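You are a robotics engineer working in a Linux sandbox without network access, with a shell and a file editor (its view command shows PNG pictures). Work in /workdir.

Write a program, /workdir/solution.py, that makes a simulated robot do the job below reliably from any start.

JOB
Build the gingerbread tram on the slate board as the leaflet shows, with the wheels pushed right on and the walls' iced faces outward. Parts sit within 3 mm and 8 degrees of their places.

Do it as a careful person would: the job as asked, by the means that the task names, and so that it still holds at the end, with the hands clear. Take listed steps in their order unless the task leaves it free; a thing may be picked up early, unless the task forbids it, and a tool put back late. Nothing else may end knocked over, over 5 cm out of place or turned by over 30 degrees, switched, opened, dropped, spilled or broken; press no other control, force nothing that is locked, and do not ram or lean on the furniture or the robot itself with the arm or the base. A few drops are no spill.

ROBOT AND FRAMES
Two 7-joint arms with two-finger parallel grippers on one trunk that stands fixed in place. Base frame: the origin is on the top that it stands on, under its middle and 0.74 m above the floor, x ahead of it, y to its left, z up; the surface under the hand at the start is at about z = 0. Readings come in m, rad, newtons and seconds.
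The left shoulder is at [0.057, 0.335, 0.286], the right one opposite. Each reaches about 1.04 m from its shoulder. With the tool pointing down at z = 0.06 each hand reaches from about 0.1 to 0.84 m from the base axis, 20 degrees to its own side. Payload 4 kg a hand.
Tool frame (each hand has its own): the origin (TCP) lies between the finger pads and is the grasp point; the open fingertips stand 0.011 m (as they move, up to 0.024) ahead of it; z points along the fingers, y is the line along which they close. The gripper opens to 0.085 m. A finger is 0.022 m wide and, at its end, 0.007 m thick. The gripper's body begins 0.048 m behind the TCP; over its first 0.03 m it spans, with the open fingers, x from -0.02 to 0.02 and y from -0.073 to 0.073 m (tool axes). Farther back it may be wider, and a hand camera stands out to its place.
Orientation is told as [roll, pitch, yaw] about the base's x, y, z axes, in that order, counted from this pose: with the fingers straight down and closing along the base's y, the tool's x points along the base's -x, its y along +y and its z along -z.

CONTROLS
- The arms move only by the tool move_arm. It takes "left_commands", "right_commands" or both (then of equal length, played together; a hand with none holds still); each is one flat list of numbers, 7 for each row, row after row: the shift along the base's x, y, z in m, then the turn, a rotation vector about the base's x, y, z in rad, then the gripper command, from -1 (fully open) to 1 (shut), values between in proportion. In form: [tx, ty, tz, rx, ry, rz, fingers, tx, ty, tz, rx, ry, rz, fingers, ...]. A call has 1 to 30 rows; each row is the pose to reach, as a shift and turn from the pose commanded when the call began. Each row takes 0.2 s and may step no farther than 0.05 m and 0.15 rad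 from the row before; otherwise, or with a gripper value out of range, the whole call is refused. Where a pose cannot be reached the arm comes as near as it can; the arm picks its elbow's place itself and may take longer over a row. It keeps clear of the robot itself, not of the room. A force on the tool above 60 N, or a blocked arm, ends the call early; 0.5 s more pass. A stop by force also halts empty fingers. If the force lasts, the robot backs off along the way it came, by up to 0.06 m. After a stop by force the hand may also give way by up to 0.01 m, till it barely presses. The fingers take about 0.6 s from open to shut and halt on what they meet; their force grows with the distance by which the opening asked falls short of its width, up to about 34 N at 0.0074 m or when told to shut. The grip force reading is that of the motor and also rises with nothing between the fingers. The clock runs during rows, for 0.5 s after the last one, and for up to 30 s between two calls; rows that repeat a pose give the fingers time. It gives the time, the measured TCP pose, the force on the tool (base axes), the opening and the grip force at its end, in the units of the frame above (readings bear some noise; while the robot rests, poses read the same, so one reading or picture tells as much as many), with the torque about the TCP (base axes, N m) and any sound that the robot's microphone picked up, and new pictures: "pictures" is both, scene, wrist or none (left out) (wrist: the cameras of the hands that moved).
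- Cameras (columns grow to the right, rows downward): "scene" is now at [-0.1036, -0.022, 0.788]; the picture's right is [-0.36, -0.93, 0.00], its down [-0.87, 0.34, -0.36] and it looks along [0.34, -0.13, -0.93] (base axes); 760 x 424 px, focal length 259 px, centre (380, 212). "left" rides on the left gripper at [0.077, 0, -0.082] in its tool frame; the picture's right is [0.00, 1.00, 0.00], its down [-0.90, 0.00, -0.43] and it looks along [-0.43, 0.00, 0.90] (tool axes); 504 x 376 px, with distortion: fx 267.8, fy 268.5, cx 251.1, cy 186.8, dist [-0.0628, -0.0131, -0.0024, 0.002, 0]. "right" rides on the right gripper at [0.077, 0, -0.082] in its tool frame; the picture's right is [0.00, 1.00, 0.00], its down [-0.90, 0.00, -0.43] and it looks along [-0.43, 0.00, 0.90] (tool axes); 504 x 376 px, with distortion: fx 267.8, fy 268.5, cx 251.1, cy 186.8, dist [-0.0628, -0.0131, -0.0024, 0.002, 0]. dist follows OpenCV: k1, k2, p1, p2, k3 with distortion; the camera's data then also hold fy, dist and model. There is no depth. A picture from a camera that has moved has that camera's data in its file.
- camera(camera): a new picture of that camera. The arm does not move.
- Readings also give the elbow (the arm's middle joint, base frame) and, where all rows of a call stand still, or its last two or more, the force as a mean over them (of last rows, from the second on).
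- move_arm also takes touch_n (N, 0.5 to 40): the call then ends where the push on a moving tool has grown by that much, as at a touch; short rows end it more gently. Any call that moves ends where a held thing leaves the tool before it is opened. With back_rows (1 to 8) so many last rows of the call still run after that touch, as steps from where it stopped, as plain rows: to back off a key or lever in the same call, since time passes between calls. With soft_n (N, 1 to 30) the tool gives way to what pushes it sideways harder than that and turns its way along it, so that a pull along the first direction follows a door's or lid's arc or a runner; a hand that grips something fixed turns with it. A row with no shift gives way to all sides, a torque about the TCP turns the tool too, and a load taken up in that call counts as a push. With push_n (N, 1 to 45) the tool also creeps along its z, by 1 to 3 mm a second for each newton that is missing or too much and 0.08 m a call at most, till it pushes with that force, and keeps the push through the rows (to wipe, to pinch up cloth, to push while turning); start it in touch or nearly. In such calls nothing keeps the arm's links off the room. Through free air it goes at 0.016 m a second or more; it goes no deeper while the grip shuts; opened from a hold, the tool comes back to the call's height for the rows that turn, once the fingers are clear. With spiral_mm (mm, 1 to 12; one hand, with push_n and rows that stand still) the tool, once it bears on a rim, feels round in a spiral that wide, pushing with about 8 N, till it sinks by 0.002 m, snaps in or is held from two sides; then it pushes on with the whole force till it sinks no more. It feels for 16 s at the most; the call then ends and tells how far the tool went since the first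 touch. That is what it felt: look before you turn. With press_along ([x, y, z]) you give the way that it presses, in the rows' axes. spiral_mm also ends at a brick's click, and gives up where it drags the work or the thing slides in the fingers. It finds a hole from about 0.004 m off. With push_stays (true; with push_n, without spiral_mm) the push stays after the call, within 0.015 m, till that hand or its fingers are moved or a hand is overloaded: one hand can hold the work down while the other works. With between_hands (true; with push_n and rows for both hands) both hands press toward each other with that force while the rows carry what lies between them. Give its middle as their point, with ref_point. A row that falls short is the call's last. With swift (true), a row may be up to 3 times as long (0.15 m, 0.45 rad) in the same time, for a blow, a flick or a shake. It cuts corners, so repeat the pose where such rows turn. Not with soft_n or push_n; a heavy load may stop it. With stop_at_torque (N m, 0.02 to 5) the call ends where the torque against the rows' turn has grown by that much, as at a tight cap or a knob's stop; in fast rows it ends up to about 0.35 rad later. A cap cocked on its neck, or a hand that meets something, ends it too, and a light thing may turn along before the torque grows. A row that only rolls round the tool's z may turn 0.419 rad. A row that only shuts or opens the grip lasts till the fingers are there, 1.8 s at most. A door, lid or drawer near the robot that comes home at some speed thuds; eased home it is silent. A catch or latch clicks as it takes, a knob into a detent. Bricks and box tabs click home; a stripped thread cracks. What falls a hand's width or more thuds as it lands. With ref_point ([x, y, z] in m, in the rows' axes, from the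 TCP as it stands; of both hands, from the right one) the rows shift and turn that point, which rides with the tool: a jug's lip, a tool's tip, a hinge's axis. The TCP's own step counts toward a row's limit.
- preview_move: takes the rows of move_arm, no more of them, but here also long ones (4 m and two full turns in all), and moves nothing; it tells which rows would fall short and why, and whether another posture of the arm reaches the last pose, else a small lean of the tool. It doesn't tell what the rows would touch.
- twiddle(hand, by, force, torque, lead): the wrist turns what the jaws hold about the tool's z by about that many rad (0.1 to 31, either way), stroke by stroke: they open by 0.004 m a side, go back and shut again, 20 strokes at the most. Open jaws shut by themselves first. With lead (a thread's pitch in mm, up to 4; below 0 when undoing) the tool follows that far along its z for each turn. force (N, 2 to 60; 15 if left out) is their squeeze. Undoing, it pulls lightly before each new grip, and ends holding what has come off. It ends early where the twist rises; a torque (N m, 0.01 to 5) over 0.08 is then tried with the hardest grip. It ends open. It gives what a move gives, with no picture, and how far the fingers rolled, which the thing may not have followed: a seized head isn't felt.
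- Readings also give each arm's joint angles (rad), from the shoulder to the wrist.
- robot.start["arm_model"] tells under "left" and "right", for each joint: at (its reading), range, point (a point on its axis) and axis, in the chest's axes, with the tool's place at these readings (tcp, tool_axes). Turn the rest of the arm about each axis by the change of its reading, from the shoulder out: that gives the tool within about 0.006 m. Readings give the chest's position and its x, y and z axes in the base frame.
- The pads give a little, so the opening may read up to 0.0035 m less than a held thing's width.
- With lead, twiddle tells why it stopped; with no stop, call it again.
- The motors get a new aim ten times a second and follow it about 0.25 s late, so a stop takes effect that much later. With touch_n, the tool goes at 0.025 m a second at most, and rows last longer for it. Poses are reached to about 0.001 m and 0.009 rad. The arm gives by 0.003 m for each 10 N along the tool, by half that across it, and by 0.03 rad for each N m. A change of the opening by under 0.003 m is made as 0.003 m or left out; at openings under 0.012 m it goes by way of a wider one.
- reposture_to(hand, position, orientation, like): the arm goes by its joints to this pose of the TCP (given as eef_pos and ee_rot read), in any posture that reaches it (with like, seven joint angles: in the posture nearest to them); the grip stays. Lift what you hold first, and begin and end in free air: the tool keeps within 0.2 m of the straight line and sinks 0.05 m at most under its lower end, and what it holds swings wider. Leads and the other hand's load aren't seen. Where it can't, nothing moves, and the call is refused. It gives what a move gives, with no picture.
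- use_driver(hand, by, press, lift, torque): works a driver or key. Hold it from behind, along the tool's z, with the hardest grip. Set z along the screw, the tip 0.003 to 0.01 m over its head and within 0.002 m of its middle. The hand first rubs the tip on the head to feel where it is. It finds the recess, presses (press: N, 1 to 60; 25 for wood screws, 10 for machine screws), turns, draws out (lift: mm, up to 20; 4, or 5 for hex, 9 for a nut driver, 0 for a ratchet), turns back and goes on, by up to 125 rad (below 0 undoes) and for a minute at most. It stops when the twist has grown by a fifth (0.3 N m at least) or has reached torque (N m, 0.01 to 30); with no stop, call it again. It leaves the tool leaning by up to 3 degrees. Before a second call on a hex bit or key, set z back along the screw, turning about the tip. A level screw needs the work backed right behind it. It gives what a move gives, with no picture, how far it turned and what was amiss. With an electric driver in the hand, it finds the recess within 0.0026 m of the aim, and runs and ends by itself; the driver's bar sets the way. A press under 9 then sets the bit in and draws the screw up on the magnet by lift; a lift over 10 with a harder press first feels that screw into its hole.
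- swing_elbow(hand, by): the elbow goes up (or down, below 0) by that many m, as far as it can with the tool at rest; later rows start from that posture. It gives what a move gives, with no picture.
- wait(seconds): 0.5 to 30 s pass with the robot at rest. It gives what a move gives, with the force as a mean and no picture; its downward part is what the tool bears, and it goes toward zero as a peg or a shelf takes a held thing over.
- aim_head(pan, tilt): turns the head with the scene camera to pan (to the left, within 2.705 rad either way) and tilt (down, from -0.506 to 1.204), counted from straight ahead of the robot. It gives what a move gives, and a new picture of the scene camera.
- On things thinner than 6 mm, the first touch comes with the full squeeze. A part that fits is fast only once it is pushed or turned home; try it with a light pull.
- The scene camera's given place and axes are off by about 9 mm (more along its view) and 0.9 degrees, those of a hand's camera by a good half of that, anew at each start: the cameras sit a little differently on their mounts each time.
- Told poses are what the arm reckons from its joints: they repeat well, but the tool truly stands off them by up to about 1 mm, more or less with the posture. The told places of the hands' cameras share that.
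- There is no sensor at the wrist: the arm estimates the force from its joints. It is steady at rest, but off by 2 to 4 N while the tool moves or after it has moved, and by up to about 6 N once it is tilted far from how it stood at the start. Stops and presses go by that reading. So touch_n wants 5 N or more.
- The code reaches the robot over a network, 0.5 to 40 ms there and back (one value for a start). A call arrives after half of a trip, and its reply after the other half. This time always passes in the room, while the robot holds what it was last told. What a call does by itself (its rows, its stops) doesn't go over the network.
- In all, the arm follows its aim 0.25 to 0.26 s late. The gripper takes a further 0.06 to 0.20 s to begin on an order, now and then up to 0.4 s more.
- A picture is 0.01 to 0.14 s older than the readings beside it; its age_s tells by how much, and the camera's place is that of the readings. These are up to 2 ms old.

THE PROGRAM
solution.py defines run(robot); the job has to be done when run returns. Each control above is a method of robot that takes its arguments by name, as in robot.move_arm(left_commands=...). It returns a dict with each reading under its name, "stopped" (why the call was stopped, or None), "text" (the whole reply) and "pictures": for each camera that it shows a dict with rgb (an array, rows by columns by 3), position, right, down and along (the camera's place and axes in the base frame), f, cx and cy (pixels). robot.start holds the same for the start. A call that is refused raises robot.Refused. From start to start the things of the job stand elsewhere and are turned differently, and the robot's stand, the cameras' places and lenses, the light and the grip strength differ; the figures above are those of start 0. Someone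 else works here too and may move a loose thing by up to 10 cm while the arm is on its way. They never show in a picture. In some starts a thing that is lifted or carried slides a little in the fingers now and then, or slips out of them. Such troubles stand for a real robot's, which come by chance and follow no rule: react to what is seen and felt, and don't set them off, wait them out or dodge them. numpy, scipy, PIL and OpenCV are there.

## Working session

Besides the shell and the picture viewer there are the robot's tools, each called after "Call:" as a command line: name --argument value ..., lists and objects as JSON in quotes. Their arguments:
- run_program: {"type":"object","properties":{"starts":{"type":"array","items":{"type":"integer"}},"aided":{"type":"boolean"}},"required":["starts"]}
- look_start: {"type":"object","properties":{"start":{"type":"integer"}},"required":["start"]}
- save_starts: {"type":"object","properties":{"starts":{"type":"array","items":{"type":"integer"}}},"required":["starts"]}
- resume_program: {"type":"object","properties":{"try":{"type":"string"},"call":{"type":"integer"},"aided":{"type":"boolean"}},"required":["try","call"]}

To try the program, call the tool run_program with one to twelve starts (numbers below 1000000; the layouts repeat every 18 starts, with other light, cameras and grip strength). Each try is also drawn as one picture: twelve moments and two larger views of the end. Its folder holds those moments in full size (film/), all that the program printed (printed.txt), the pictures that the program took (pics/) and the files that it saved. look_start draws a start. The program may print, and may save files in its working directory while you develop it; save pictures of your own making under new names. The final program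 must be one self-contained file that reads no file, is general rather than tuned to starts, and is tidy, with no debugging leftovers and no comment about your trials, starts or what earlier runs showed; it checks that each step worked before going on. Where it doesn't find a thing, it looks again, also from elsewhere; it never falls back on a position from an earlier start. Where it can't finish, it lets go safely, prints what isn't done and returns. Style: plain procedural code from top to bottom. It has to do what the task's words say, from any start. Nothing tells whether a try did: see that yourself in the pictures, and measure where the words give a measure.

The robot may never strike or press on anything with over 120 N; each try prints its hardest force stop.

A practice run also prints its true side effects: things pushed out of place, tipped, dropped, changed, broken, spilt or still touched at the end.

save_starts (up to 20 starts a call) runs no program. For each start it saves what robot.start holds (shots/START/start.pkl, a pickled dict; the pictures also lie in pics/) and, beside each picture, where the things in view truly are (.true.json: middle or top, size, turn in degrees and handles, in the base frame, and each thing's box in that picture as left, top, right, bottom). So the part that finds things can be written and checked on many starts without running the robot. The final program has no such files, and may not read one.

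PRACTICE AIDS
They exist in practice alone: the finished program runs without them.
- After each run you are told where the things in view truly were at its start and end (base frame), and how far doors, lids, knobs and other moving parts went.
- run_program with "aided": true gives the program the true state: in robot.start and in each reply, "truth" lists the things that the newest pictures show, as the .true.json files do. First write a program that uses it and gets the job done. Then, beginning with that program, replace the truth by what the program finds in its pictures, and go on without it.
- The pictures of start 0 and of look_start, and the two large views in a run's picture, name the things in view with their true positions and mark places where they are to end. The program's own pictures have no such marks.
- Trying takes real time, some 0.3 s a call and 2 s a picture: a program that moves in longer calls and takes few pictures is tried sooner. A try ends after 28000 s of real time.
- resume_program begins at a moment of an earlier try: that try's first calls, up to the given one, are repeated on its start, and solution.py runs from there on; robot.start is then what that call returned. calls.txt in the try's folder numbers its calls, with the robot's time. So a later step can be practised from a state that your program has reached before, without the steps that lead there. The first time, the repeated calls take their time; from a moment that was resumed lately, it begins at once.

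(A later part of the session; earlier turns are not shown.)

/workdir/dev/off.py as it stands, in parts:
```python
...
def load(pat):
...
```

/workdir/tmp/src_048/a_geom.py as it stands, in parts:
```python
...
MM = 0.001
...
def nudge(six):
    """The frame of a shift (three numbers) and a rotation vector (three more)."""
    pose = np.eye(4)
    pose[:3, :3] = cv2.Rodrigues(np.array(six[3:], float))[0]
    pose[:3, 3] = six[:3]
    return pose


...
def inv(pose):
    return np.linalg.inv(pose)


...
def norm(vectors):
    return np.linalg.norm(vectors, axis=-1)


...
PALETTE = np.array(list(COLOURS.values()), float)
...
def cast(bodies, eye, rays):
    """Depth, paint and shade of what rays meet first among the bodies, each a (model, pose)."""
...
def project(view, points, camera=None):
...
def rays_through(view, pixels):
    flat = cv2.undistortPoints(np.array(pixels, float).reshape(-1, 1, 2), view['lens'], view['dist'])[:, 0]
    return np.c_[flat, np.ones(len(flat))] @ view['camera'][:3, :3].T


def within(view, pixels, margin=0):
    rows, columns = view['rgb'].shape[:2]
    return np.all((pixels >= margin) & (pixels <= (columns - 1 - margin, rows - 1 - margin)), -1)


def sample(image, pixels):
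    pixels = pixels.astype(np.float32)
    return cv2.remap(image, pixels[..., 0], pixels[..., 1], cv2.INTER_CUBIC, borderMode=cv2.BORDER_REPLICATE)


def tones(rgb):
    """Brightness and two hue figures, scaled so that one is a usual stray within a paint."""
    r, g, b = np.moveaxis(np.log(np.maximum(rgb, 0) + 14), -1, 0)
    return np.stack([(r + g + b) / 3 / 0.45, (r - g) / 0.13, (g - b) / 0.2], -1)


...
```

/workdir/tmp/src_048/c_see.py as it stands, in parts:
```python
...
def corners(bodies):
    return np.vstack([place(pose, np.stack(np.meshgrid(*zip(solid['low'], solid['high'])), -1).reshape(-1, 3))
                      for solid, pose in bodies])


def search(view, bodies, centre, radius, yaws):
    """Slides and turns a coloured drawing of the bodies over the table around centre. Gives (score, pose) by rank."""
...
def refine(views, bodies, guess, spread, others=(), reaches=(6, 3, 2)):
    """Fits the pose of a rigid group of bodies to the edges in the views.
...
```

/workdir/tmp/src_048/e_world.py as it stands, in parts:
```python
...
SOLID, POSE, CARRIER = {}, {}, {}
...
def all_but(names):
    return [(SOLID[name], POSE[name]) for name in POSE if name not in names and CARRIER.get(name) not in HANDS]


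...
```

```bash
cd /workdir && cat dev/fz.py dev/off.py; python dev/fz.py '048_start124/s541_sign_2_pick:sign_2' '048_start124/s552_sign_2_place:sign_2' '048_start124/s556_sign_2_place:sign_2' '048_start124/s565_sign_2_place:sign_2' '048_start124/s571_sign_2_place:sign_2' '048_start124/s576_sign_2_check:sign_2' '048_start124/s639_sign_2_place:sign_2'
```

```text
# dev/fz.py out pat:name[:k] ... : zoomed crops around the named part (raw left, overlay right)
exec(open('/workdir/dev/off.py').read())
ims=[]
for a in sys.argv[1:]:
    pat,name,*r=a.split(':'); name=name.replace('_',' '); vs=load(pat)
    P=POSE[name] if CARRIER.get(name) not in HANDS else None
    for v in ([vs[int(k)] for k in r[0]] if r else vs[:2]):
        Q=P if P is not None else v['tools'][CARRIER[name]][0]@POSE[name]
        if len(r)>1: c=np.array(eval(r[1]))*MM; pts=c+np.array(list(itertools.product(BOTH,BOTH,BOTH)))*0.02
        else: pts=corners([(SOLID[name],Q)])
        px=project(v,pts); px=np.array([503,375])-px; c=px.mean(0); h=int(max(np.ptp(px,axis=0).max()*0.8,30)); sc=max(2,int(round(150/h)))
        x0,y0=int(np.clip(c[0]-h,0,max(0,504-2*h))),int(np.clip(c[1]-h,0,max(0,376-2*h)))
        for B in ([],all_but([name])+[(SOLID[name],Q)]):
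            ims.append(cv2.resize(np.ascontiguousarray(zoom(v,B,(x0,y0,x0+2*h,y0+2*h),sc)),(300,300),interpolation=cv2.INTER_AREA))
mont(ims,cols=4)
import glob,sys
exec(open('/workdir/solution.py').read())
def NOTE(*a): print(*[('%.3f' % x if isinstance(x, float) else x) for x in a])
def SHOW(*a): pass
def load(pat):
    d=pickle.load(open(sorted(glob.glob('/workdir/runs/'+pat+'*.pkl'))[0],'rb'))
    for D,k in((POSE,'POSE'),(CARRIER,'CARRIER'),(MOUNT,'MOUNT'),(NOW,'NOW'),(OPENING,'OPENING')): D.clear(); D.update(d.get(k,{}))
    for v in d['views']:
        v['rgb']=white_balanced(v['raw']); v['hidden']=[]
        if 'tool' in v:
            fix=v['camera']@inv(v['told']@MOUNT[v['hand']])
            T=v['tools']
            v['hidden']=[(SOLID[n],fix@T[h][0]@POSE[n]) for h in HANDS for n in load_of(h)]+[(gripper(T[h][1]),fix@T[h][0]) for h in HANDS]+[(WRIST,fix@T[other(v['hand'])][0])]
    return d['views']
def zoom(v,bodies,box,sc=5):
    """turned picture, box in turned 1x px"""
    im=overlay(v,bodies,sc); x0,y0,x1,y1=[t*sc for t in box]; return im[y0:y1,x0:x1]
def mont(ims,out='/workdir/tmp/a.png',cols=1):
    H=max(i.shape[0] for i in ims);W=max(i.shape[1] for i in ims)
    ims=[cv2.copyMakeBorder(np.ascontiguousarray(i),0,H-i.shape[0],0,W-i.shape[1],0) for i in ims]
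    while len(ims)%cols: ims.append(np.zeros_like(ims[0]))
    cv2.imwrite(out,np.vstack([np.hstack(ims[i:i+cols]) for i in range(0,len(ims),cols)]))
```

View /workdir/tmp/a.png

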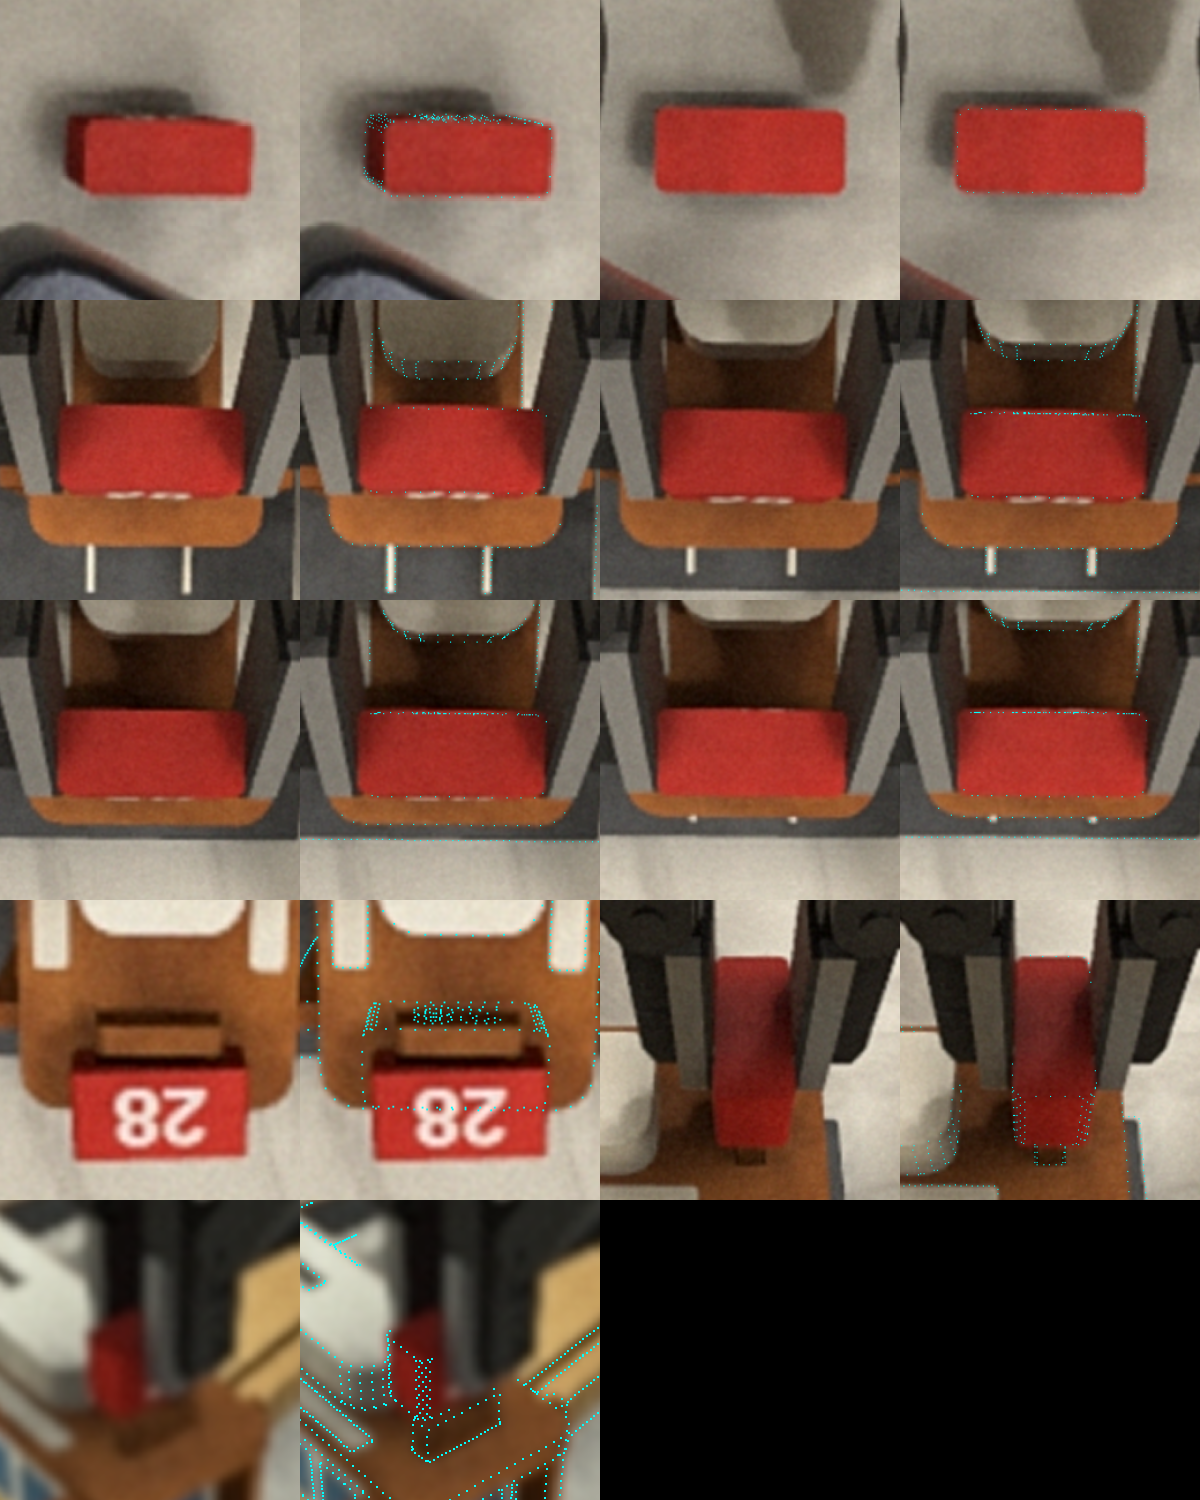

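```bash
cd /workdir && cat > tmp/l1.py <<'E'
import glob,re,sys,collections
rows=collections.defaultdict(list)
for f in sorted(sum([glob.glob(f'/workdir/runs/{n}_start*/log.txt') for n in sys.argv[2:]],[])):
    cur=None
    for l in open(f):
        m=re.search(r"\] grip (\D+?)( \d)? \('(\w+)', (\d), (\d+), (\d+), ([-\d.]+), (\d+)\) (\S+) (\w+)",l)
        m2=re.search(r"second grip \('(\w+)', (\d), (\d+), (\d+), ([-\d.]+), (\d+)\)",l)
        if m:
            cur=None
            if m[1]==sys.argv[1]:
                lean=(int(m[6])+180)%360-180
                cur=dict(f=f.split('/')[-2],key=(m[4],lean*(1 if m[8]=='0' else -1),m[10]),slid=[],pecks=0,sh=[],tr=0); rows[cur['key']].append(cur)
        elif m2 and cur:
            lean=(int(m2[4])+180)%360-180
            cur=dict(f=f.split('/')[-2],key=(m2[2],lean*(1 if m2[6]=='0' else -1),'second'),slid=[],pecks=0,sh=[],tr=0); rows[cur['key']].append(cur)
        elif cur:
            m=re.search(r"(SLID|held) .*\[(.*)\] (\S+) (\d+) (\S+) (\d)",l)
            if m:
                cur['sh'].append(float(m[3]))
                if m[1]=='SLID': cur['slid'].append([round(float(x),1) for k,x in enumerate(m[2].split()) if k in (0,2,4)])
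            cur['pecks']+=' caught ' in l; cur['tr']+='TROUBLE' in l
import numpy as np
for k,v in sorted(rows.items()):
    print(k,len(v),'share med',np.round(np.median(sum([c['sh'] for c in v],[0])),2),'pecks',collections.Counter(c['pecks'] for c in v).most_common())
    for c in v:
        if c['slid'] or c['pecks']>1: print('     ',c['f'],c['pecks'],c['tr'],c['slid'][:6])
E
python tmp/l1.py sign 043 044 045 046 048
```

```text
('0', -90, 'False') 2 share med 0.73 pecks [(0, 2)]
      048_start124 0 0 [[0.4, -0.8, -20.2]]
('0', -15, 'True') 10 share med 0.85 pecks [(1, 9), (0, 1)]
('0', 0, 'True') 61 share med 0.84 pecks [(1, 54), (0, 4), (8, 1), (48, 1), (2, 1)]
      043_start7 8 12 []
      045_start106 1 0 [[-0.1, -0.3, 49.4]]
      045_start109 1 0 [[0.6, -0.7, 33.3]]
      046_start112 1 0 [[0.9, -1.7, 19.2]]
      046_start112 48 12 [[-0.1, -0.3, 55.6], [-9.5, 1.5, 487.7], [-1.4, -6.0, 71.1], [-2.7, 2.6, 208.9], [-0.4, -0.2, -8.1], [-1.4, 0.3, 111.5]]
      046_start116 1 0 [[-2.3, -0.5, 1.4]]
      048_start130 2 0 [[-3.9, -4.8, 131.6]]
      048_start131 1 0 [[0.5, -0.8, 8.7]]
('0', 15, 'True') 5 share med 0.78 pecks [(1, 2), (3, 1), (0, 1), (2, 1)]
      045_start100 3 1 [[1.6, 10.5, -267.9], [1.0, -9.7, -36.2], [2.4, -3.5, 3.5], [-0.6, 1.9, 5.9]]
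      045_start7 1 0 [[-1.6, 1.9, 14.3]]
      048_start114 2 0 [[-0.6, 4.5, -279.7], [-1.0, -4.4, 300.2]]
('0', 30, 'True') 1 share med 0.82 pecks [(3, 1)]
      048_start124 3 1 [[1.2, -1.0, 6.7], [1.2, 0.4, -90.7], [1.6, -0.4, -130.1]]
('1', 0, 'second') 2 share med 0.49 pecks [(0, 1), (1, 1)]
      048_start124 1 1 [[0.3, -1.1, 7.6]]
```

```bash
cd /workdir && for s in 114 130; do grep -E "sign|caught|pushed|finger room" runs/048_start$s/log.txt | grep -vE "guess|spot|shows" | awk '/grip sign/{f=1} /grip panto/{f=0} f' | sed -E 's/ +/ /g' | cut -c1-150 | head -32; ls runs/048_start$s | grep -E "sign.*place.jpg" | tr '\n' ' '; echo; done; grep -E "sign|caught|pushed" runs/046_start112/log.txt | grep -vE "guess|spot|shows" | awk '/grip sign 2/{f=1} f' | sed -E 's/ +/ /g' | cut -c1-150 | head -14;  ls runs/046_start112 | grep -E "sign_2.*place.jpg" | head -5 | tr '\n' ' '
```

```text
[458 1036/1440] grip sign 1 ('right', 0, 0, 345, 0, 180) 1.897 True [-0. -5.03 27.76]
[466 1082/1454] part sign 1 [ 0. -0.02 0.06 -2.86 0.46 -0.16] 0.946 174 z 0.482
[477 1096/1462] held sign 1 [ 0.19 0.11 -0.36 -1.25 6.8 2.18] 0.692 54 0.692 1
[481 1103/1474] SLID sign 1 [ -0.63 -0.11 4.46 -0.16 -279.73 0.27] 0.792 38 0.577 1
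[481 1103/1475] finger room 4.718
[486 1112/1481] pushed [ 0.51 -0.39 4.24] [0.6, -3.7, 5.0]
[487 1112/1482] SLID sign 1 [ -0.96 0.14 -4.38 0.25 300.18 -0.31] 0.885 46 0.415 1
[487 1112/1483] caught sign 1 [11.65 11.65] [6.02 6.02] 0.305
[489 1115/1487] held sign 1 [-0.06 0.42 -0.15 -0.12 -1.47 -0.1 ] 0.943 50 0.943 1
[489 1115/1487] finger room 2.544
[492 1122/1492] pushed [-0.2 0.21 2.03] [-0.1, -2.0, -0.2]
[493 1122/1494] held sign 1 [ 0.09 0.01 -0.14 0.16 0.22 -0. ] 0.584 45 0.584 1
[493 1122/1495] caught sign 1 [2.04 2.04] [0.38 0.38] 0.004
[494 1126/1497] pushed [ 1.2 -0.14 0.36] [-0.7, -2.6, 5.4]
[500 1132/1504] CHECK sign 1 [ -0.25 -1. 0.27 -22.56 -5.05 -22.13] 0.710 115 True
[500 1132/1507] grip sign 2 ('left', 0, 0, 0, 0, 180) 0.463 True [ 0. 0. 25.92]
[508 1157/1517] part sign 2 [ -0.04 -0.03 0.14 -12.55 5.11 -1.63] 0.921 222 z 0.368
[517 1174/1529] held sign 2 [-1.07 0.23 -0.72 -1.21 7.45 1.49] 0.811 120 0.811 1
[521 1180/1537] held sign 2 [-0.26 -0.06 0.05 0.8 11.06 -0.85] 0.735 111 0.735 1
[521 1180/1538] finger room 3.099
[523 1186/1542] pushed [0.42 0.02 1.88] [0.0, -0.1, 0.2]
[524 1186/1544] held sign 2 [ 0.43 -0. 0.02 -0.17 9.04 0.3 ] 0.680 102 0.680 1
[524 1186/1544] caught sign 2 [1.89 1.89] [0.21 0.21] 0.013
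[525 1190/1548] pushed [-0.59 0.01 -0.3 ] [-0.2, -0.4, 4.4]
[531 1195/1555] CHECK sign 2 [0.04 0.26 0.01 0.44 3.37 0.71] 0.855 130 True
[556 1261/1606] finger room 150.106
[558 1267/1610] pushed [0.5 0.14 4.84] [-0.8, 0.5, 1.8]
[560 1267/1613] caught pantograph [4.74 4.74] [0.26 0.26] 0.003
[561 1271/1617] pushed [-0.06 -0.28 0.24] [-0.8, 0.3, 7.1]
s481_sign_1_place.jpg s487_sign_1_place.jpg s489_sign_1_place.jpg s493_sign_1_place.jpg s521_sign_2_place.jpg s524_sign_2_place.jpg 
[437 913/1187] grip sign 1 ('right', 0, 0, 0, 0, 180) 0.360 True [ 0. 0. 27.42]
[444 933/1196] part sign 1 [ 0.01 0.02 0.01 1.35 -0.91 0.35] 0.899 213 z 0.196
[453 945/1204] held sign 1 [-1.12 -1.49 -0.42 -0.43 -8.14 1.35] 0.958 136 0.958 1
[457 951/1227] held sign 1 [ 0.23 -0.07 0.26 -0.18 1.18 0.25] 0.789 112 0.789 1
[457 951/1230] finger room 3.283
[460 958/1234] pushed [-0.18 -0.12 1.87] [0.1, 0.6, 0.6]
[461 958/1239] held sign 1 [ 0.02 0.12 -0.33 -0.29 -0.78 0.45] 0.660 93 0.660 1
[461 958/1240] caught sign 1 [2.15 2.15] [0.07 0.07] 0.004
[462 962/1243] pushed [0.84 0.15 0.35] [0.5, -0.1, 5.5]
[468 968/1260] CHECK sign 1 [ 0.03 0.08 0.19 6.99 -5.05 1.72] 0.902 148 True
[468 968/1268] grip sign 2 ('right', 0, 0, 0, 0, 180) 0.607 True [ 0. 0. 27.92]
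[475 982/1276] part sign 2 [ 0.02 0.01 0.04 -1.1 -1.52 0.66] 0.885 208 z 0.486
[484 1005/1295] held sign 2 [ -0.49 1.45 1.32 -0.33 -14.1 -0.19] 0.813 113 0.813 1
[488 1012/1320] held sign 2 [-0.46 -0.07 0.91 -0.22 3.28 -0.07] 0.829 102 0.829 1
[488 1012/1322] finger room 3.953
[490 1018/1329] pushed [ 0.19 -0.31 4.14] [0.1, -0.1, 5.5]
[491 1018/1335] SLID sign 2 [ -3.85 -0.13 -4.8 -0.24 131.63 -0.05] 0.772 98 0.220 1
[491 1018/1337] caught sign 2 [9.23 9.23] [0.75 0.75] 0.133
[493 1021/1345] held sign 2 [-0.1 0.22 -0.72 -0.06 -0.11 -0.16] 0.757 112 0.757 1
[493 1021/1345] finger room 0.857
[497 1030/1352] pushed [0.65 0.23 2.05] [-0.1, 0.2, 0.5]
[498 1030/1355] held sign 2 [-0. -0.2 -0.22 -0.03 -1.52 -0.13] 0.850 130 0.850 1
[498 1030/1356] caught sign 2 [2.07 2.07] [0.42 0.42] 0.003
[499 1033/1359] pushed [ 0.37 -0.58 0.37] [-0.5, -0.6, 5.9]
[505 1039/1371] CHECK sign 2 [ 0.14 -0.72 0.1 -4.06 6.82 0.69] 0.932 137 True
[527 1096/1458] finger room 8.849
[529 1102/1463] pushed [-0.53 -0.28 5.08] [0.3, -0.1, 0.4]
[531 1102/1469] caught pantograph [4.78 4.78] [0.54 0.54] 0.003
[532 1106/1475] pushed [ 0.76 -0.82 1.2 ] [-0.5, -0.2, 8.8]
s457_sign_1_place.jpg s461_sign_1_place.jpg s488_sign_2_place.jpg s491_sign_2_place.jpg s493_sign_2_place.jpg s498_sign_2_place.jpg 
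[509 1039/1435] grip sign 2 ('right', 0, 0, 0, 0, 180) 0.265 True [ 0. 0. 24.42]
[516 1052/1442] part sign 2 [-0. 0. 0.05 -2.75 0.47 -0.18] 0.888 206 z 0.575
[525 1074/1460] held sign 2 [-1.25 -0.04 -0.25 -1.31 3.57 2.14] 0.826 109 0.826 1
[529 1081/1480] SLID sign 2 [-0.09 0.1 -0.26 -0.62 55.62 0.81] 0.822 120 0.794 1
[533 1089/1488] pushed [ 0.2 -0.14 3.05] [0.3, -0.2, 3.5]
[534 1089/1494] held sign 2 [-1.2 0.18 -0.91 0.08 -0.47 -0.13] 0.113 17 0.113 1
[536 1093/1503] held sign 2 [-0.21 -0.1 -0.16 -0.14 0.17 0.2 ] 0.113 17 0.113 1
[536 1093/1503] TROUBLE sign 2 the sign 2 and its place are not both to be seen
[542 1099/1509] SLID sign 2 [ -9.52 -0.46 1.53 -0.73 487.71 0.88] 1.000 119 0.302 1
[546 1107/1528] held sign 2 [ 0.24 -0.14 0.48 -0.16 0.48 -0.22] 0.868 138 0.868 1
[550 1115/1537] pushed [-1.06 -0.19 6.61] [-1.0, -0.3, 3.3]
[551 1115/1541] held sign 2 [-0.29 0.21 0.1 0.29 -1.67 -0.43] 0.903 131 0.903 1
[551 1115/1542] caught sign 2 [6.6 6.6] [0.66 0.66] 0.003
[553 1118/1551] held sign 2 [-0.33 0.03 0.14 -0.75 -2.16 0.51] 0.959 139 0.959 1
s529_sign_2_place.jpg s534_sign_2_place.jpg s536_sign_2_place.jpg s546_sign_2_place.jpg s551_sign_2_place.jpg 
```

```bash
cd /workdir && python dev/fz.py '048_start114/s481_sign_1_place:sign_1' '048_start114/s487_sign_1_place:sign_1' '048_start114/s489_sign_1_place:sign_1' '048_start114/s493_sign_1_place:sign_1' '048_start130/s488_sign_2_place:sign_2' '048_start130/s491_sign_2_place:sign_2' '046_start112/s529_sign_2_place:sign_2' '046_start112/s534_sign_2_place:sign_2'
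```

```text
(no output)
```

View /workdir/tmp/a.png

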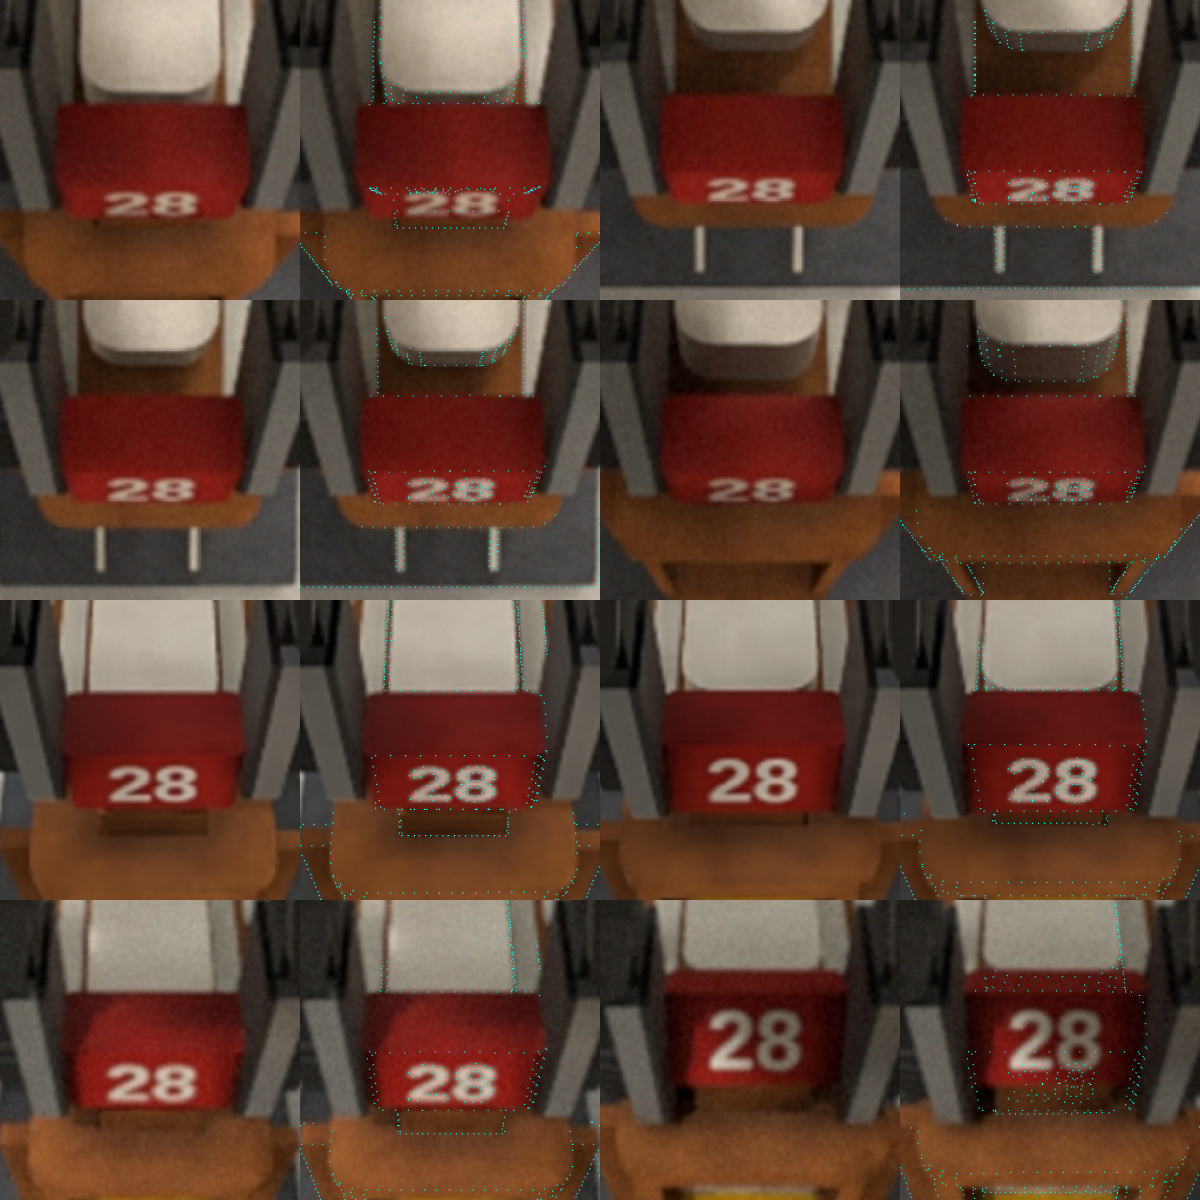

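```bash
cd /workdir && cat > tmp/l2.py <<'E'
exec(open('/workdir/dev/off.py').read())
import re,os
def NOTE(*a): pass
def favour2(views, bodies, instead, others):
    votes=[]
    for view in views:
        outline = project(view, corners([*bodies,*instead]))
        pixels = np.stack(np.meshgrid(*np.linspace(outline.min(0), outline.max(0), 50).T), -1).reshape(-1, 2)
        pixels = pixels[within(view, pixels)]
        if len(pixels):
            rays, seen = rays_through(view, pixels), tones(sample(view['rgb'], pixels[None])[0])
            drawings = [cast([*some, *others, *view['hidden']], view['camera'][:3, 3], rays) for some in (bodies, instead)]
            first, second = (tones(PALETTE[paint] * shade[:, None]) for _, paint, shade in drawings)
            votes += list((norm(seen - first) < norm(seen - second))[norm(first - second) > 1.5])
    return int(np.sum(votes)),len(votes)
for f in sorted(sum([glob.glob(f'/workdir/runs/{n}_start*/log.txt') for n in sys.argv[1:]],[])):
    d=f.split('/')[-2]; L=open(f).read().split('\n')
    for i,l in enumerate(L):
        m=re.match(r"\[(\d+) .*?\] (SLID) (.*?) \[(.*)\] (\S+) (\d+) (\S+) (\d)",l)
        if not m: continue
        name=m[3]; p=f"{d}/s{int(m[1]):03d}_{name.replace(' ','_')}_place"
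        if not os.path.exists('/workdir/runs/'+p+'.pkl'): continue
        vs=load(p); delta=nudge(np.array(m[4].split(),float)*MM); after=POSE[name]; before=inv(delta)@after
        T=vs[0]['tool']; bare=[dict(v,hidden=[b for b in v['hidden'] if b[0] is not SOLID[name]]) for v in vs]
        st=refine(bare,[(SOLID[name],before)],T,[0.6 * MM, 1.2 * MM, 0.6 * MM, 0.004, 0.01, 0.004], all_but([]), (4, 2, 2))
        a,n=favour2(bare,[(SOLID[name],T@after)],[(SOLID[name],st['pose']@before)],all_but([]))
        nxt=next((re.sub(' +',' ',x.split('] ',1)[1]) for x in L[i+1:] if ' pushed ' in x or 'TROUBLE' in x or 'caught' in x),'')
        print(d[:3],d[9:],m[1],name,np.array(m[4].split(),float)[[0,2,4]].round(1),'sh',m[5][:4],m[6],'st',m[7][:4],st['count'],'v',m[8],'| %d/%d'%(a,n),'%.2f'%((a+40)/(n+80)),'|',nxt[:40])
E
python tmp/l2.py 045 046 048 | grep -v "046 122\|046 112 [6-9]"
```

```text
045 100 333 side wall 1 [  0.5   1.1 -20.2] sh 0.76 142 st 0.70 131 v 2 | 34/60 0.53 | caught side wall 1 [19.26 22.31] [1.04 1
045 100 363 side wall 2 [-0.3  4.6  5.3] sh 0.92 389 st 0.87 359 v 2 | 188/236 0.72 | pushed [ 0.29 0.29 22.06] [0.2, 0.3, 0.2
045 100 465 sign 2 [  1.   -9.7 -36.2] sh 0.73 79 st 0.19 11 v 1 | 898/1092 0.80 | pushed [-0.84 -0.16 7.18] [-0.5, 1.6, 8.
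045 100 474 sign 2 [ 2.4 -3.5  3.5] sh 0.63 34 st 0.53 29 v 1 | 151/158 0.80 | pushed [-1.42 0.02 7.78] [-0.7, 1.3, 9.1
045 100 482 sign 2 [-0.6  1.9  5.9] sh 0.81 45 st 0.77 37 v 1 | 2/87 0.25 | pushed [0.25 0.09 1.82] [-0.4, 0.7, 1.3]
045 101 492 pantograph [ 1.7 -1.9  5.6] sh 0.93 56 st 0.71 42 v 2 | 79/152 0.51 | pushed [-0.14 -0.01 4.67] [1.1, -1.0, -0
045 101 496 pantograph [-1.5 -0.1 74.8] sh 0.83 31 st 0.71 26 v 2 | 34/94 0.43 | caught pantograph [5.36 5.36] [1.48 1.48
045 102 329 side wall 2 [ 2.8 -2.9 16.8] sh 0.82 301 st 0.73 228 v 2 | 191/356 0.53 | pushed [ 0.06 -0.11 21.91] [-0.3, -0.1, 
045 102 335 side wall 2 [-1.2  1.6  7.3] sh 0.86 116 st 0.82 92 v 2 | 135/215 0.59 | caught side wall 2 [20.17 20.81] [1.43 1
045 102 365 roof [-0.6  1.8 35.5] sh 0.81 652 st 0.66 534 v 2 | 97/165 0.56 | pushed [-0.36 -0.2 8.01] [0.9, -2.1, -0.
045 102 466 pantograph [0.4 4.8 1.3] sh 0.98 49 st 0.60 23 v 2 | 224/289 0.72 | pushed [ 0.2 -0.12 4.84] [-1.0, -0.2, 2.
045 104 85 wheel 1 [   0.4    0.3 -206.2] sh 0.93 15 st 0.57 12 v 1 | 19/27 0.55 | caught wheel 1 [10.56 10.56] [1.56 1.56]
045 104 87 wheel 1 [ -0.7   0.6 183.9] sh 0.93 84 st 0.55 55 v 1 | 169/277 0.59 | pushed [ 0.22 6.88 -0.6 ] [0.5, 0.5, 0.9
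045 104 90 wheel 1 [ -0.5   0.9 -80.5] sh 0.86 19 st 0.59 13 v 1 | 9/12 0.53 | caught wheel 1 [9.25 9.25] [1.8 1.8] 0.0
045 104 485 pantograph [ 1.  -1.6 25.8] sh 0.93 30 st 0.72 21 v 2 | 87/107 0.68 | pushed [0.3 0.33 5.13] [-0.9, -0.3, 1.9]
045 105 339 side wall 1 [1.  1.1 0.7] sh 0.85 136 st 0.86 115 v 2 | 12/14 0.55 | caught side wall 1 [20.89 21. ] [1.03 1.
045 105 369 side wall 2 [ 1.  10.8 16.7] sh 0.93 271 st 0.51 171 v 2 | 458/492 0.87 | pushed [ 0.34 -0.12 21.96] [0.3, 0.0, 0.
045 106 301 end wall 2 [-0.1  5.4  8.2] sh 0.82 412 st 0.36 193 v 1 | 178/195 0.79 | pushed [-0.16 -0.33 6.38] [-0.7, 0.7, -1
045 106 405 roof [0.8 5.3 3.6] sh 0.81 630 st 0.69 516 v 2 | 122/196 0.59 | pushed [ 0.07 -0.42 7.87] [-1.3, -0.2, -
045 106 440 sign 1 [-0.1 -0.3 49.4] sh 0.79 106 st 0.75 88 v 1 | 53/71 0.62 | pushed [0.6 0.07 1.74] [0.2, -0.5, 0.2]
045 106 509 pantograph [  1.   -0.8 -14.9] sh 0.88 23 st 0.80 21 v 2 | 15/25 0.52 | caught pantograph [5.44 5.44] [1. 1.] 0.
045 107 494 pantograph [  1.5  -3.8 -54. ] sh 0.65 29 st 0.48 21 v 2 | 155/267 0.56 | pushed [-0.08 0.01 4.95] [0.5, 0.5, -0.9
045 107 498 pantograph [ 0.1  0.4 72.1] sh 0.74 26 st 0.60 20 v 2 | 24/58 0.46 | caught pantograph [4.68 4.68] [1.73 1.73
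045 108 447 side wall 2 [ 0.8 10.2 19.9] sh 0.88 204 st 0.59 162 v 2 | 352/391 0.83 | pushed [-0.05 -0.57 22.24] [2.6, -0.2, -
045 108 578 pantograph [ 0.8  3.9 22.9] sh 0.86 43 st 0.81 30 v 2 | 141/223 0.60 | pushed [-0.86 -0.37 13.1 ] [-1.8, -0.7, 
045 108 583 pantograph [  0.2  -0.3 -33. ] sh 0.94 34 st 0.85 30 v 2 | 15/28 0.51 | caught pantograph [13.38 13.38] [1.86 1.
045 108 591 pantograph [  0.3  -0.2 -19.6] sh 0.81 26 st 0.75 24 v 2 | 12/19 0.53 | caught pantograph [5.07 5.07] [0.79 0.79
045 109 277 end wall 2 [-0.2  6.6 -2.1] sh 0.87 450 st 0.31 167 v 1 | 350/358 0.89 | pushed [ 0.34 -0.2 5.86] [0.2, -1.7, 3.1
045 109 313 side wall 1 [ -0.2  -2.3 -16.6] sh 0.71 136 st 0.64 122 v 2 | 19/32 0.53 | pushed [-0.47 -0.09 22.39] [0.9, -1.0, 1
045 109 347 side wall 2 [-2.   2.1 22.2] sh 0.79 199 st 0.70 180 v 2 | 50/76 0.58 | pushed [-0.4 -0.21 22.1 ] [-0.5, -0.1, 0
045 109 453 sign 1 [ 0.6 -0.7 33.3] sh 0.62 92 st 0.58 81 v 1 | 36/56 0.56 | caught sign 1 [2.88 2.88] [1.3 1.3] 0.03
045 109 518 pantograph [ 0.7  0.9 22.8] sh 0.71 33 st 0.64 29 v 2 | 10/39 0.42 | pushed [-0.12 -0.4 5.12] [0.5, -1.1, 0.1
045 109 523 pantograph [-0.3  0.6  6.5] sh 0.76 30 st 0.67 27 v 2 | 26/36 0.57 | caught pantograph [4.82 4.82] [0.73 0.73
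045 7 380 roof [  1.8  -1.6 -39. ] sh 0.84 469 st 0.77 437 v 2 | 93/132 0.63 | caught roof [12.49 7.53] [0.12 0.35] 0.0
045 7 453 sign 2 [-1.6  1.9 14.3] sh 0.91 68 st 0.81 59 v 1 | 11/85 0.31 | caught sign 2 [-0.01 -0.01] [0.56 0.56] 
045 7 483 pantograph [  1.2  -2.9 -21.2] sh 0.72 32 st 0.59 23 v 2 | 148/227 0.61 | pushed [ 0.5 -0.58 5.14] [-1.3, 0.2, -0.
046 112 304 end wall 2 [0.3 5.4 4.9] sh 0.90 464 st 0.35 191 v 1 | 304/315 0.87 | pushed [ 0.14 -0.05 6.19] [0.3, 0.6, 0.6
046 112 502 sign 1 [ 0.9 -1.7 19.2] sh 0.65 96 st 0.62 87 v 1 | 54/63 0.66 | caught sign 1 [3.28 3.28] [1.85 1.85] 0.
046 112 529 sign 2 [-0.1 -0.3 55.6] sh 0.82 120 st 0.79 100 v 1 | 39/50 0.61 | pushed [ 0.2 -0.14 3.05] [0.3, -0.2, 3.5
046 112 572 sign 2 [-1.4 -6.  71.1] sh 0.66 86 st 0.23 34 v 1 | 545/924 0.58 | caught sign 2 [11.83 11.83] [2.25 2.25] 
046 112 574 sign 2 [ -2.7   2.6 208.9] sh 0.96 138 st 0.67 99 v 1 | 328/344 0.87 | pushed [-0.46 -0.09 10.66] [0.6, -1.3, 4
046 114 248 end wall 1 [ 0.7 -2.4  7.4] sh 0.71 88 st 0.66 81 v 2 | 30/77 0.45 | pushed [-0.46 -0.06 6.16] [-1.0, -1.6, -
046 114 353 side wall 2 [ 1.6  7.3 29.2] sh 0.62 101 st 0.35 62 v 2 | 178/226 0.71 | pushed [-0.22 -0.07 22.27] [-1.2, -1.1, 
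046 114 396 roof [  1.4   0.1 -73.2] sh 0.85 514 st 0.78 472 v 2 | 31/98 0.40 | caught roof [ 4.02 15.83] [1.19 0.73] 0.
046 115 388 roof [-0.5 -0.6  0.7] sh 0.87 482 st 0.79 443 v 2 | 82/113 0.63 | caught roof [7.79 7.85] [0.68 0.4 ] 0.00
046 115 527 pantograph [ 1.5 -1.3 -4.5] sh 0.97 39 st 0.86 37 v 2 | 51/76 0.58 | pushed [0.24 0.15 5.11] [-0.4, -0.1, 1.3
046 117 336 side wall 2 [-1.6 -0.5 -0.5] sh 0.83 170 st 0.79 155 v 2 | 13/18 0.54 | pushed [ 0.23 0.16 22.19] [-0.4, 0.3, 0.
046 117 374 roof [  1.3  -5.3 -26.5] sh 0.69 492 st 0.61 451 v 2 | 221/344 0.62 | pushed [ 0.25 -0.32 7.8 ] [2.0, 0.4, -2.
046 117 481 pantograph [-0.1 -0.1 14.5] sh 0.88 37 st 0.83 30 v 2 | 4/15 0.46 | pushed [-0.39 -0.55 5.07] [-0.6, -0.3, 1
046 119 393 roof [ 1.  -0.6 -9.6] sh 0.67 513 st 0.63 465 v 2 | 23/40 0.53 | pushed [0.18 0.31 7.71] [0.8, 0.1, 2.4]
046 120 209 floor [-0.8 -0.4  9.6] sh 0.80 435 st 0.74 385 v 2 | 6/11 0.51 | pushed [-0.09 -0.22 7.42] [0.9, -0.5, -0
046 120 318 side wall 1 [-0.4 -1.8 30.1] sh 0.71 128 st 0.67 116 v 2 | 45/81 0.53 | pushed [-0.1 0.21 21.79] [1.7, 0.9, 0.3]
046 120 362 side wall 2 [  2.4   7.5 -19.2] sh 0.82 220 st 0.48 118 v 2 | 410/458 0.84 | pushed [ 0.14 -0.22 21.96] [0.3, -0.3, -
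046 120 396 roof [  1.6  -2.7 -63.8] sh 0.57 423 st 0.50 379 v 2 | 141/253 0.54 | pushed [0.11 0.04 7.75] [-0.2, 0.5, -0.6
046 120 499 pantograph [ -0.8   1.7 -27.4] sh 0.90 28 st 0.75 28 v 2 | 88/168 0.52 | pushed [-0.29 -0.09 11.49] [-1.1, 0.2, 1
046 120 503 pantograph [-0.7  1.2 38.7] sh 0.85 29 st 0.74 26 v 2 | 27/58 0.49 | caught pantograph [10.76 10.76] [0.84 0.
046 121 461 roof [-1.   2.  47.4] sh 0.68 504 st 0.61 450 v 2 | 37/115 0.39 | pushed [-0.25 -0.15 8.83] [-0.1, 1.4, 1.
046 121 469 roof [  1.    1.1 -46.4] sh 0.72 523 st 0.62 449 v 2 | 43/60 0.59 | pushed [ 0.12 -0.01 8.61] [-0.3, 1.8, 1.
046 121 491 roof [  2.7  -4.5 -75. ] sh 0.77 545 st 0.68 510 v 2 | 110/169 0.60 | pushed [ 0.34 0.19 16.31] [-2.1, 1.0, 1.
046 121 521 roof [ -0.3   4.6 -11.4] sh 0.66 435 st 0.61 393 v 2 | 92/194 0.48 | caught roof [8.44 5.19] [1.73 1.44] 0.02
046 121 611 pantograph [1.7 1.  9.2] sh 0.65 27 st 0.68 22 v 2 | 143/355 0.42 | pushed [-0.33 -0.33 11.74] [-0.4, 1.0, 0
046 121 618 pantograph [-0.9 -1.   6.7] sh 0.75 31 st 0.66 22 v 2 | 142/355 0.42 | caught pantograph [12.71 12.71] [0.64 0.
046 121 621 pantograph [  1.8   1.6 -11.2] sh 0.68 31 st 0.69 25 v 2 | 57/164 0.40 | pushed [-0.9 -0.35 11.16] [-0.3, 2.0, 1.
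046 121 629 pantograph [ -1.5  -1.  -18.8] sh 0.75 27 st 0.60 18 v 2 | 249/365 0.65 | caught pantograph [12.04 12.04] [3.01 3.
046 121 632 pantograph [-0.6 -0.6  3.5] sh 0.69 23 st 0.61 19 v 2 | 11/36 0.44 | pushed [0.45 0.65 4.24] [-0.5, 1.5, -0.1
048 114 273 floor [ 1.7 -0.9 -8.2] sh 0.67 324 st 0.61 300 v 2 | 20/33 0.53 | pushed [ 0.44 -0.07 7.36] [0.6, -0.3, 0.
048 114 408 side wall 2 [ 1.7  2.3 33.4] sh 0.62 106 st 0.47 80 v 2 | 67/139 0.49 | pushed [-0.24 0.26 22.01] [-2.3, -0.8, 0
048 114 481 sign 1 [  -0.6    4.5 -279.7] sh 0.79 38 st 0.57 41 v 1 | 128/540 0.27 | pushed [ 0.51 -0.39 4.24] [0.6, -3.7, 5.
048 114 487 sign 1 [ -1.   -4.4 300.2] sh 0.88 46 st 0.41 27 v 1 | 409/523 0.74 | caught sign 1 [11.65 11.65] [6.02 6.02] 
048 114 556 pantograph [-1.   5.1 -5.2] sh 0.91 54 st 0.65 34 v 2 | 180/263 0.64 | pushed [0.5 0.14 4.84] [-0.8, 0.5, 1.8]
048 122 389 side wall 1 [1.2 1.1 6.9] sh 0.53 94 st 0.49 85 v 2 | 50/250 0.27 | caught side wall 1 [19.75 20.76] [2.01 2
048 124 342 side wall 1 [ 0.3  1.4 -0.1] sh 0.92 200 st 0.87 181 v 2 | 69/119 0.55 | caught side wall 1 [20.92 20.94] [0.19 0
048 124 411 side wall 2 [-2.2 -4.7 13.9] sh 0.77 157 st 0.51 112 v 2 | 81/194 0.44 | pushed [-0.21 -0.07 22.12] [0.1, 0.7, 0.
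048 124 552 sign 2 [  1.2   0.4 -90.7] sh 0.80 89 st 0.67 46 v 1 | 70/181 0.42 | pushed [-0.02 0.23 1.97] [1.1, -0.4, 0.0
048 124 556 sign 2 [   1.6   -0.4 -130.1] sh 0.75 81 st 0.78 41 v 1 | 2/16 0.44 | caught sign 2 [2.06 2.06] [3. 3.] 0.130
048 124 745 sign 2 [ 0.3 -1.1  7.6] sh 0.50 32 st 0.46 29 v 2 | 37/62 0.54 | caught sign 2 [2.94 2.94] [0.4 0.4] 0.00
048 125 474 pantograph [  1.7  -1.2 -23.5] sh 0.90 38 st 0.82 34 v 2 | 51/70 0.61 | pushed [0.13 0.02 5. ] [0.4, -1.6, 0.9]
048 126 300 side wall 1 [-0.2 -2.8 26.5] sh 0.83 238 st 0.75 167 v 2 | 12/36 0.45 | pushed [-0.46 -0.06 21.71] [2.4, -0.6, 1
048 126 306 side wall 1 [-0.4  1.1 -3. ] sh 0.74 92 st 0.76 50 v 2 | 9/28 0.45 | caught side wall 1 [20.77 20.56] [0.93 1
048 127 488 pantograph [  1.1  -0.2 -96.5] sh 0.64 25 st 0.61 22 v 2 | 222/428 0.52 | pushed [ 0.66 -0. 12.66] [1.3, -0.7, 3.1
048 127 492 pantograph [ -1.5   0.  112.4] sh 0.73 30 st 0.61 26 v 2 | 207/416 0.50 | caught pantograph [12.73 12.73] [3.03 3.
048 127 501 pantograph [-0.2 -1.4 79.7] sh 0.80 25 st 0.67 22 v 2 | 225/477 0.48 | caught pantograph [6.04 6.04] [3.46 3.46
048 128 528 pantograph [  2.4  -2.6 -42.8] sh 0.91 54 st 0.76 41 v 2 | 145/224 0.61 | pushed [0.15 0.1 4.91] [-1.4, 1.9, 0.5]
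048 129 281 end wall 2 [ 0.2 -1.3  4.1] sh 0.79 104 st 0.75 91 v 2 | 208/246 0.76 | caught end wall 2 [13.84 13.84] [2.57 2.
048 129 293 end wall 2 [ 0.4  0.6 -6.6] sh 0.82 101 st 0.77 91 v 2 | 23/34 0.55 | caught end wall 2 [6.13 6.13] [1.12 1.12
048 130 271 end wall 2 [-0.2 -1.  -2.3] sh 0.82 105 st 0.77 99 v 2 | 75/147 0.51 | pushed [ 0.11 -0.31 5.86] [-0.1, -1.1, 1
048 130 387 side wall 2 [-0.2 -3.3 39. ] sh 0.87 245 st 0.71 191 v 2 | 52/132 0.43 | pushed [-0.19 0.05 21.63] [-0.6, -0.7, -
048 130 491 sign 2 [ -3.8  -4.8 131.6] sh 0.77 98 st 0.22 31 v 1 | 630/681 0.88 | caught sign 2 [9.23 9.23] [0.75 0.75] 0.
048 130 527 pantograph [ 1.4 -2.4 12.6] sh 0.87 35 st 0.70 31 v 2 | 113/144 0.68 | pushed [-0.53 -0.28 5.08] [0.3, -0.1, 0.
048 131 207 floor [ 1.6 -1.7 -1.7] sh 0.61 318 st 0.53 279 v 2 | 103/154 0.61 | pushed [-0.45 0.6 6.84] [-0.3, -0.2, -0.
048 131 531 sign 2 [ 0.5 -0.8  8.6] sh 0.77 100 st 0.67 94 v 1 | 14/19 0.55 | pushed [0.06 0.02 1.65] [1.5, -0.1, -0.1
048 131 571 pantograph [ 0.4 -1.8 16. ] sh 0.91 32 st 0.76 30 v 2 | 61/103 0.55 | caught pantograph [6.54 6.54] [1.17 1.17
```

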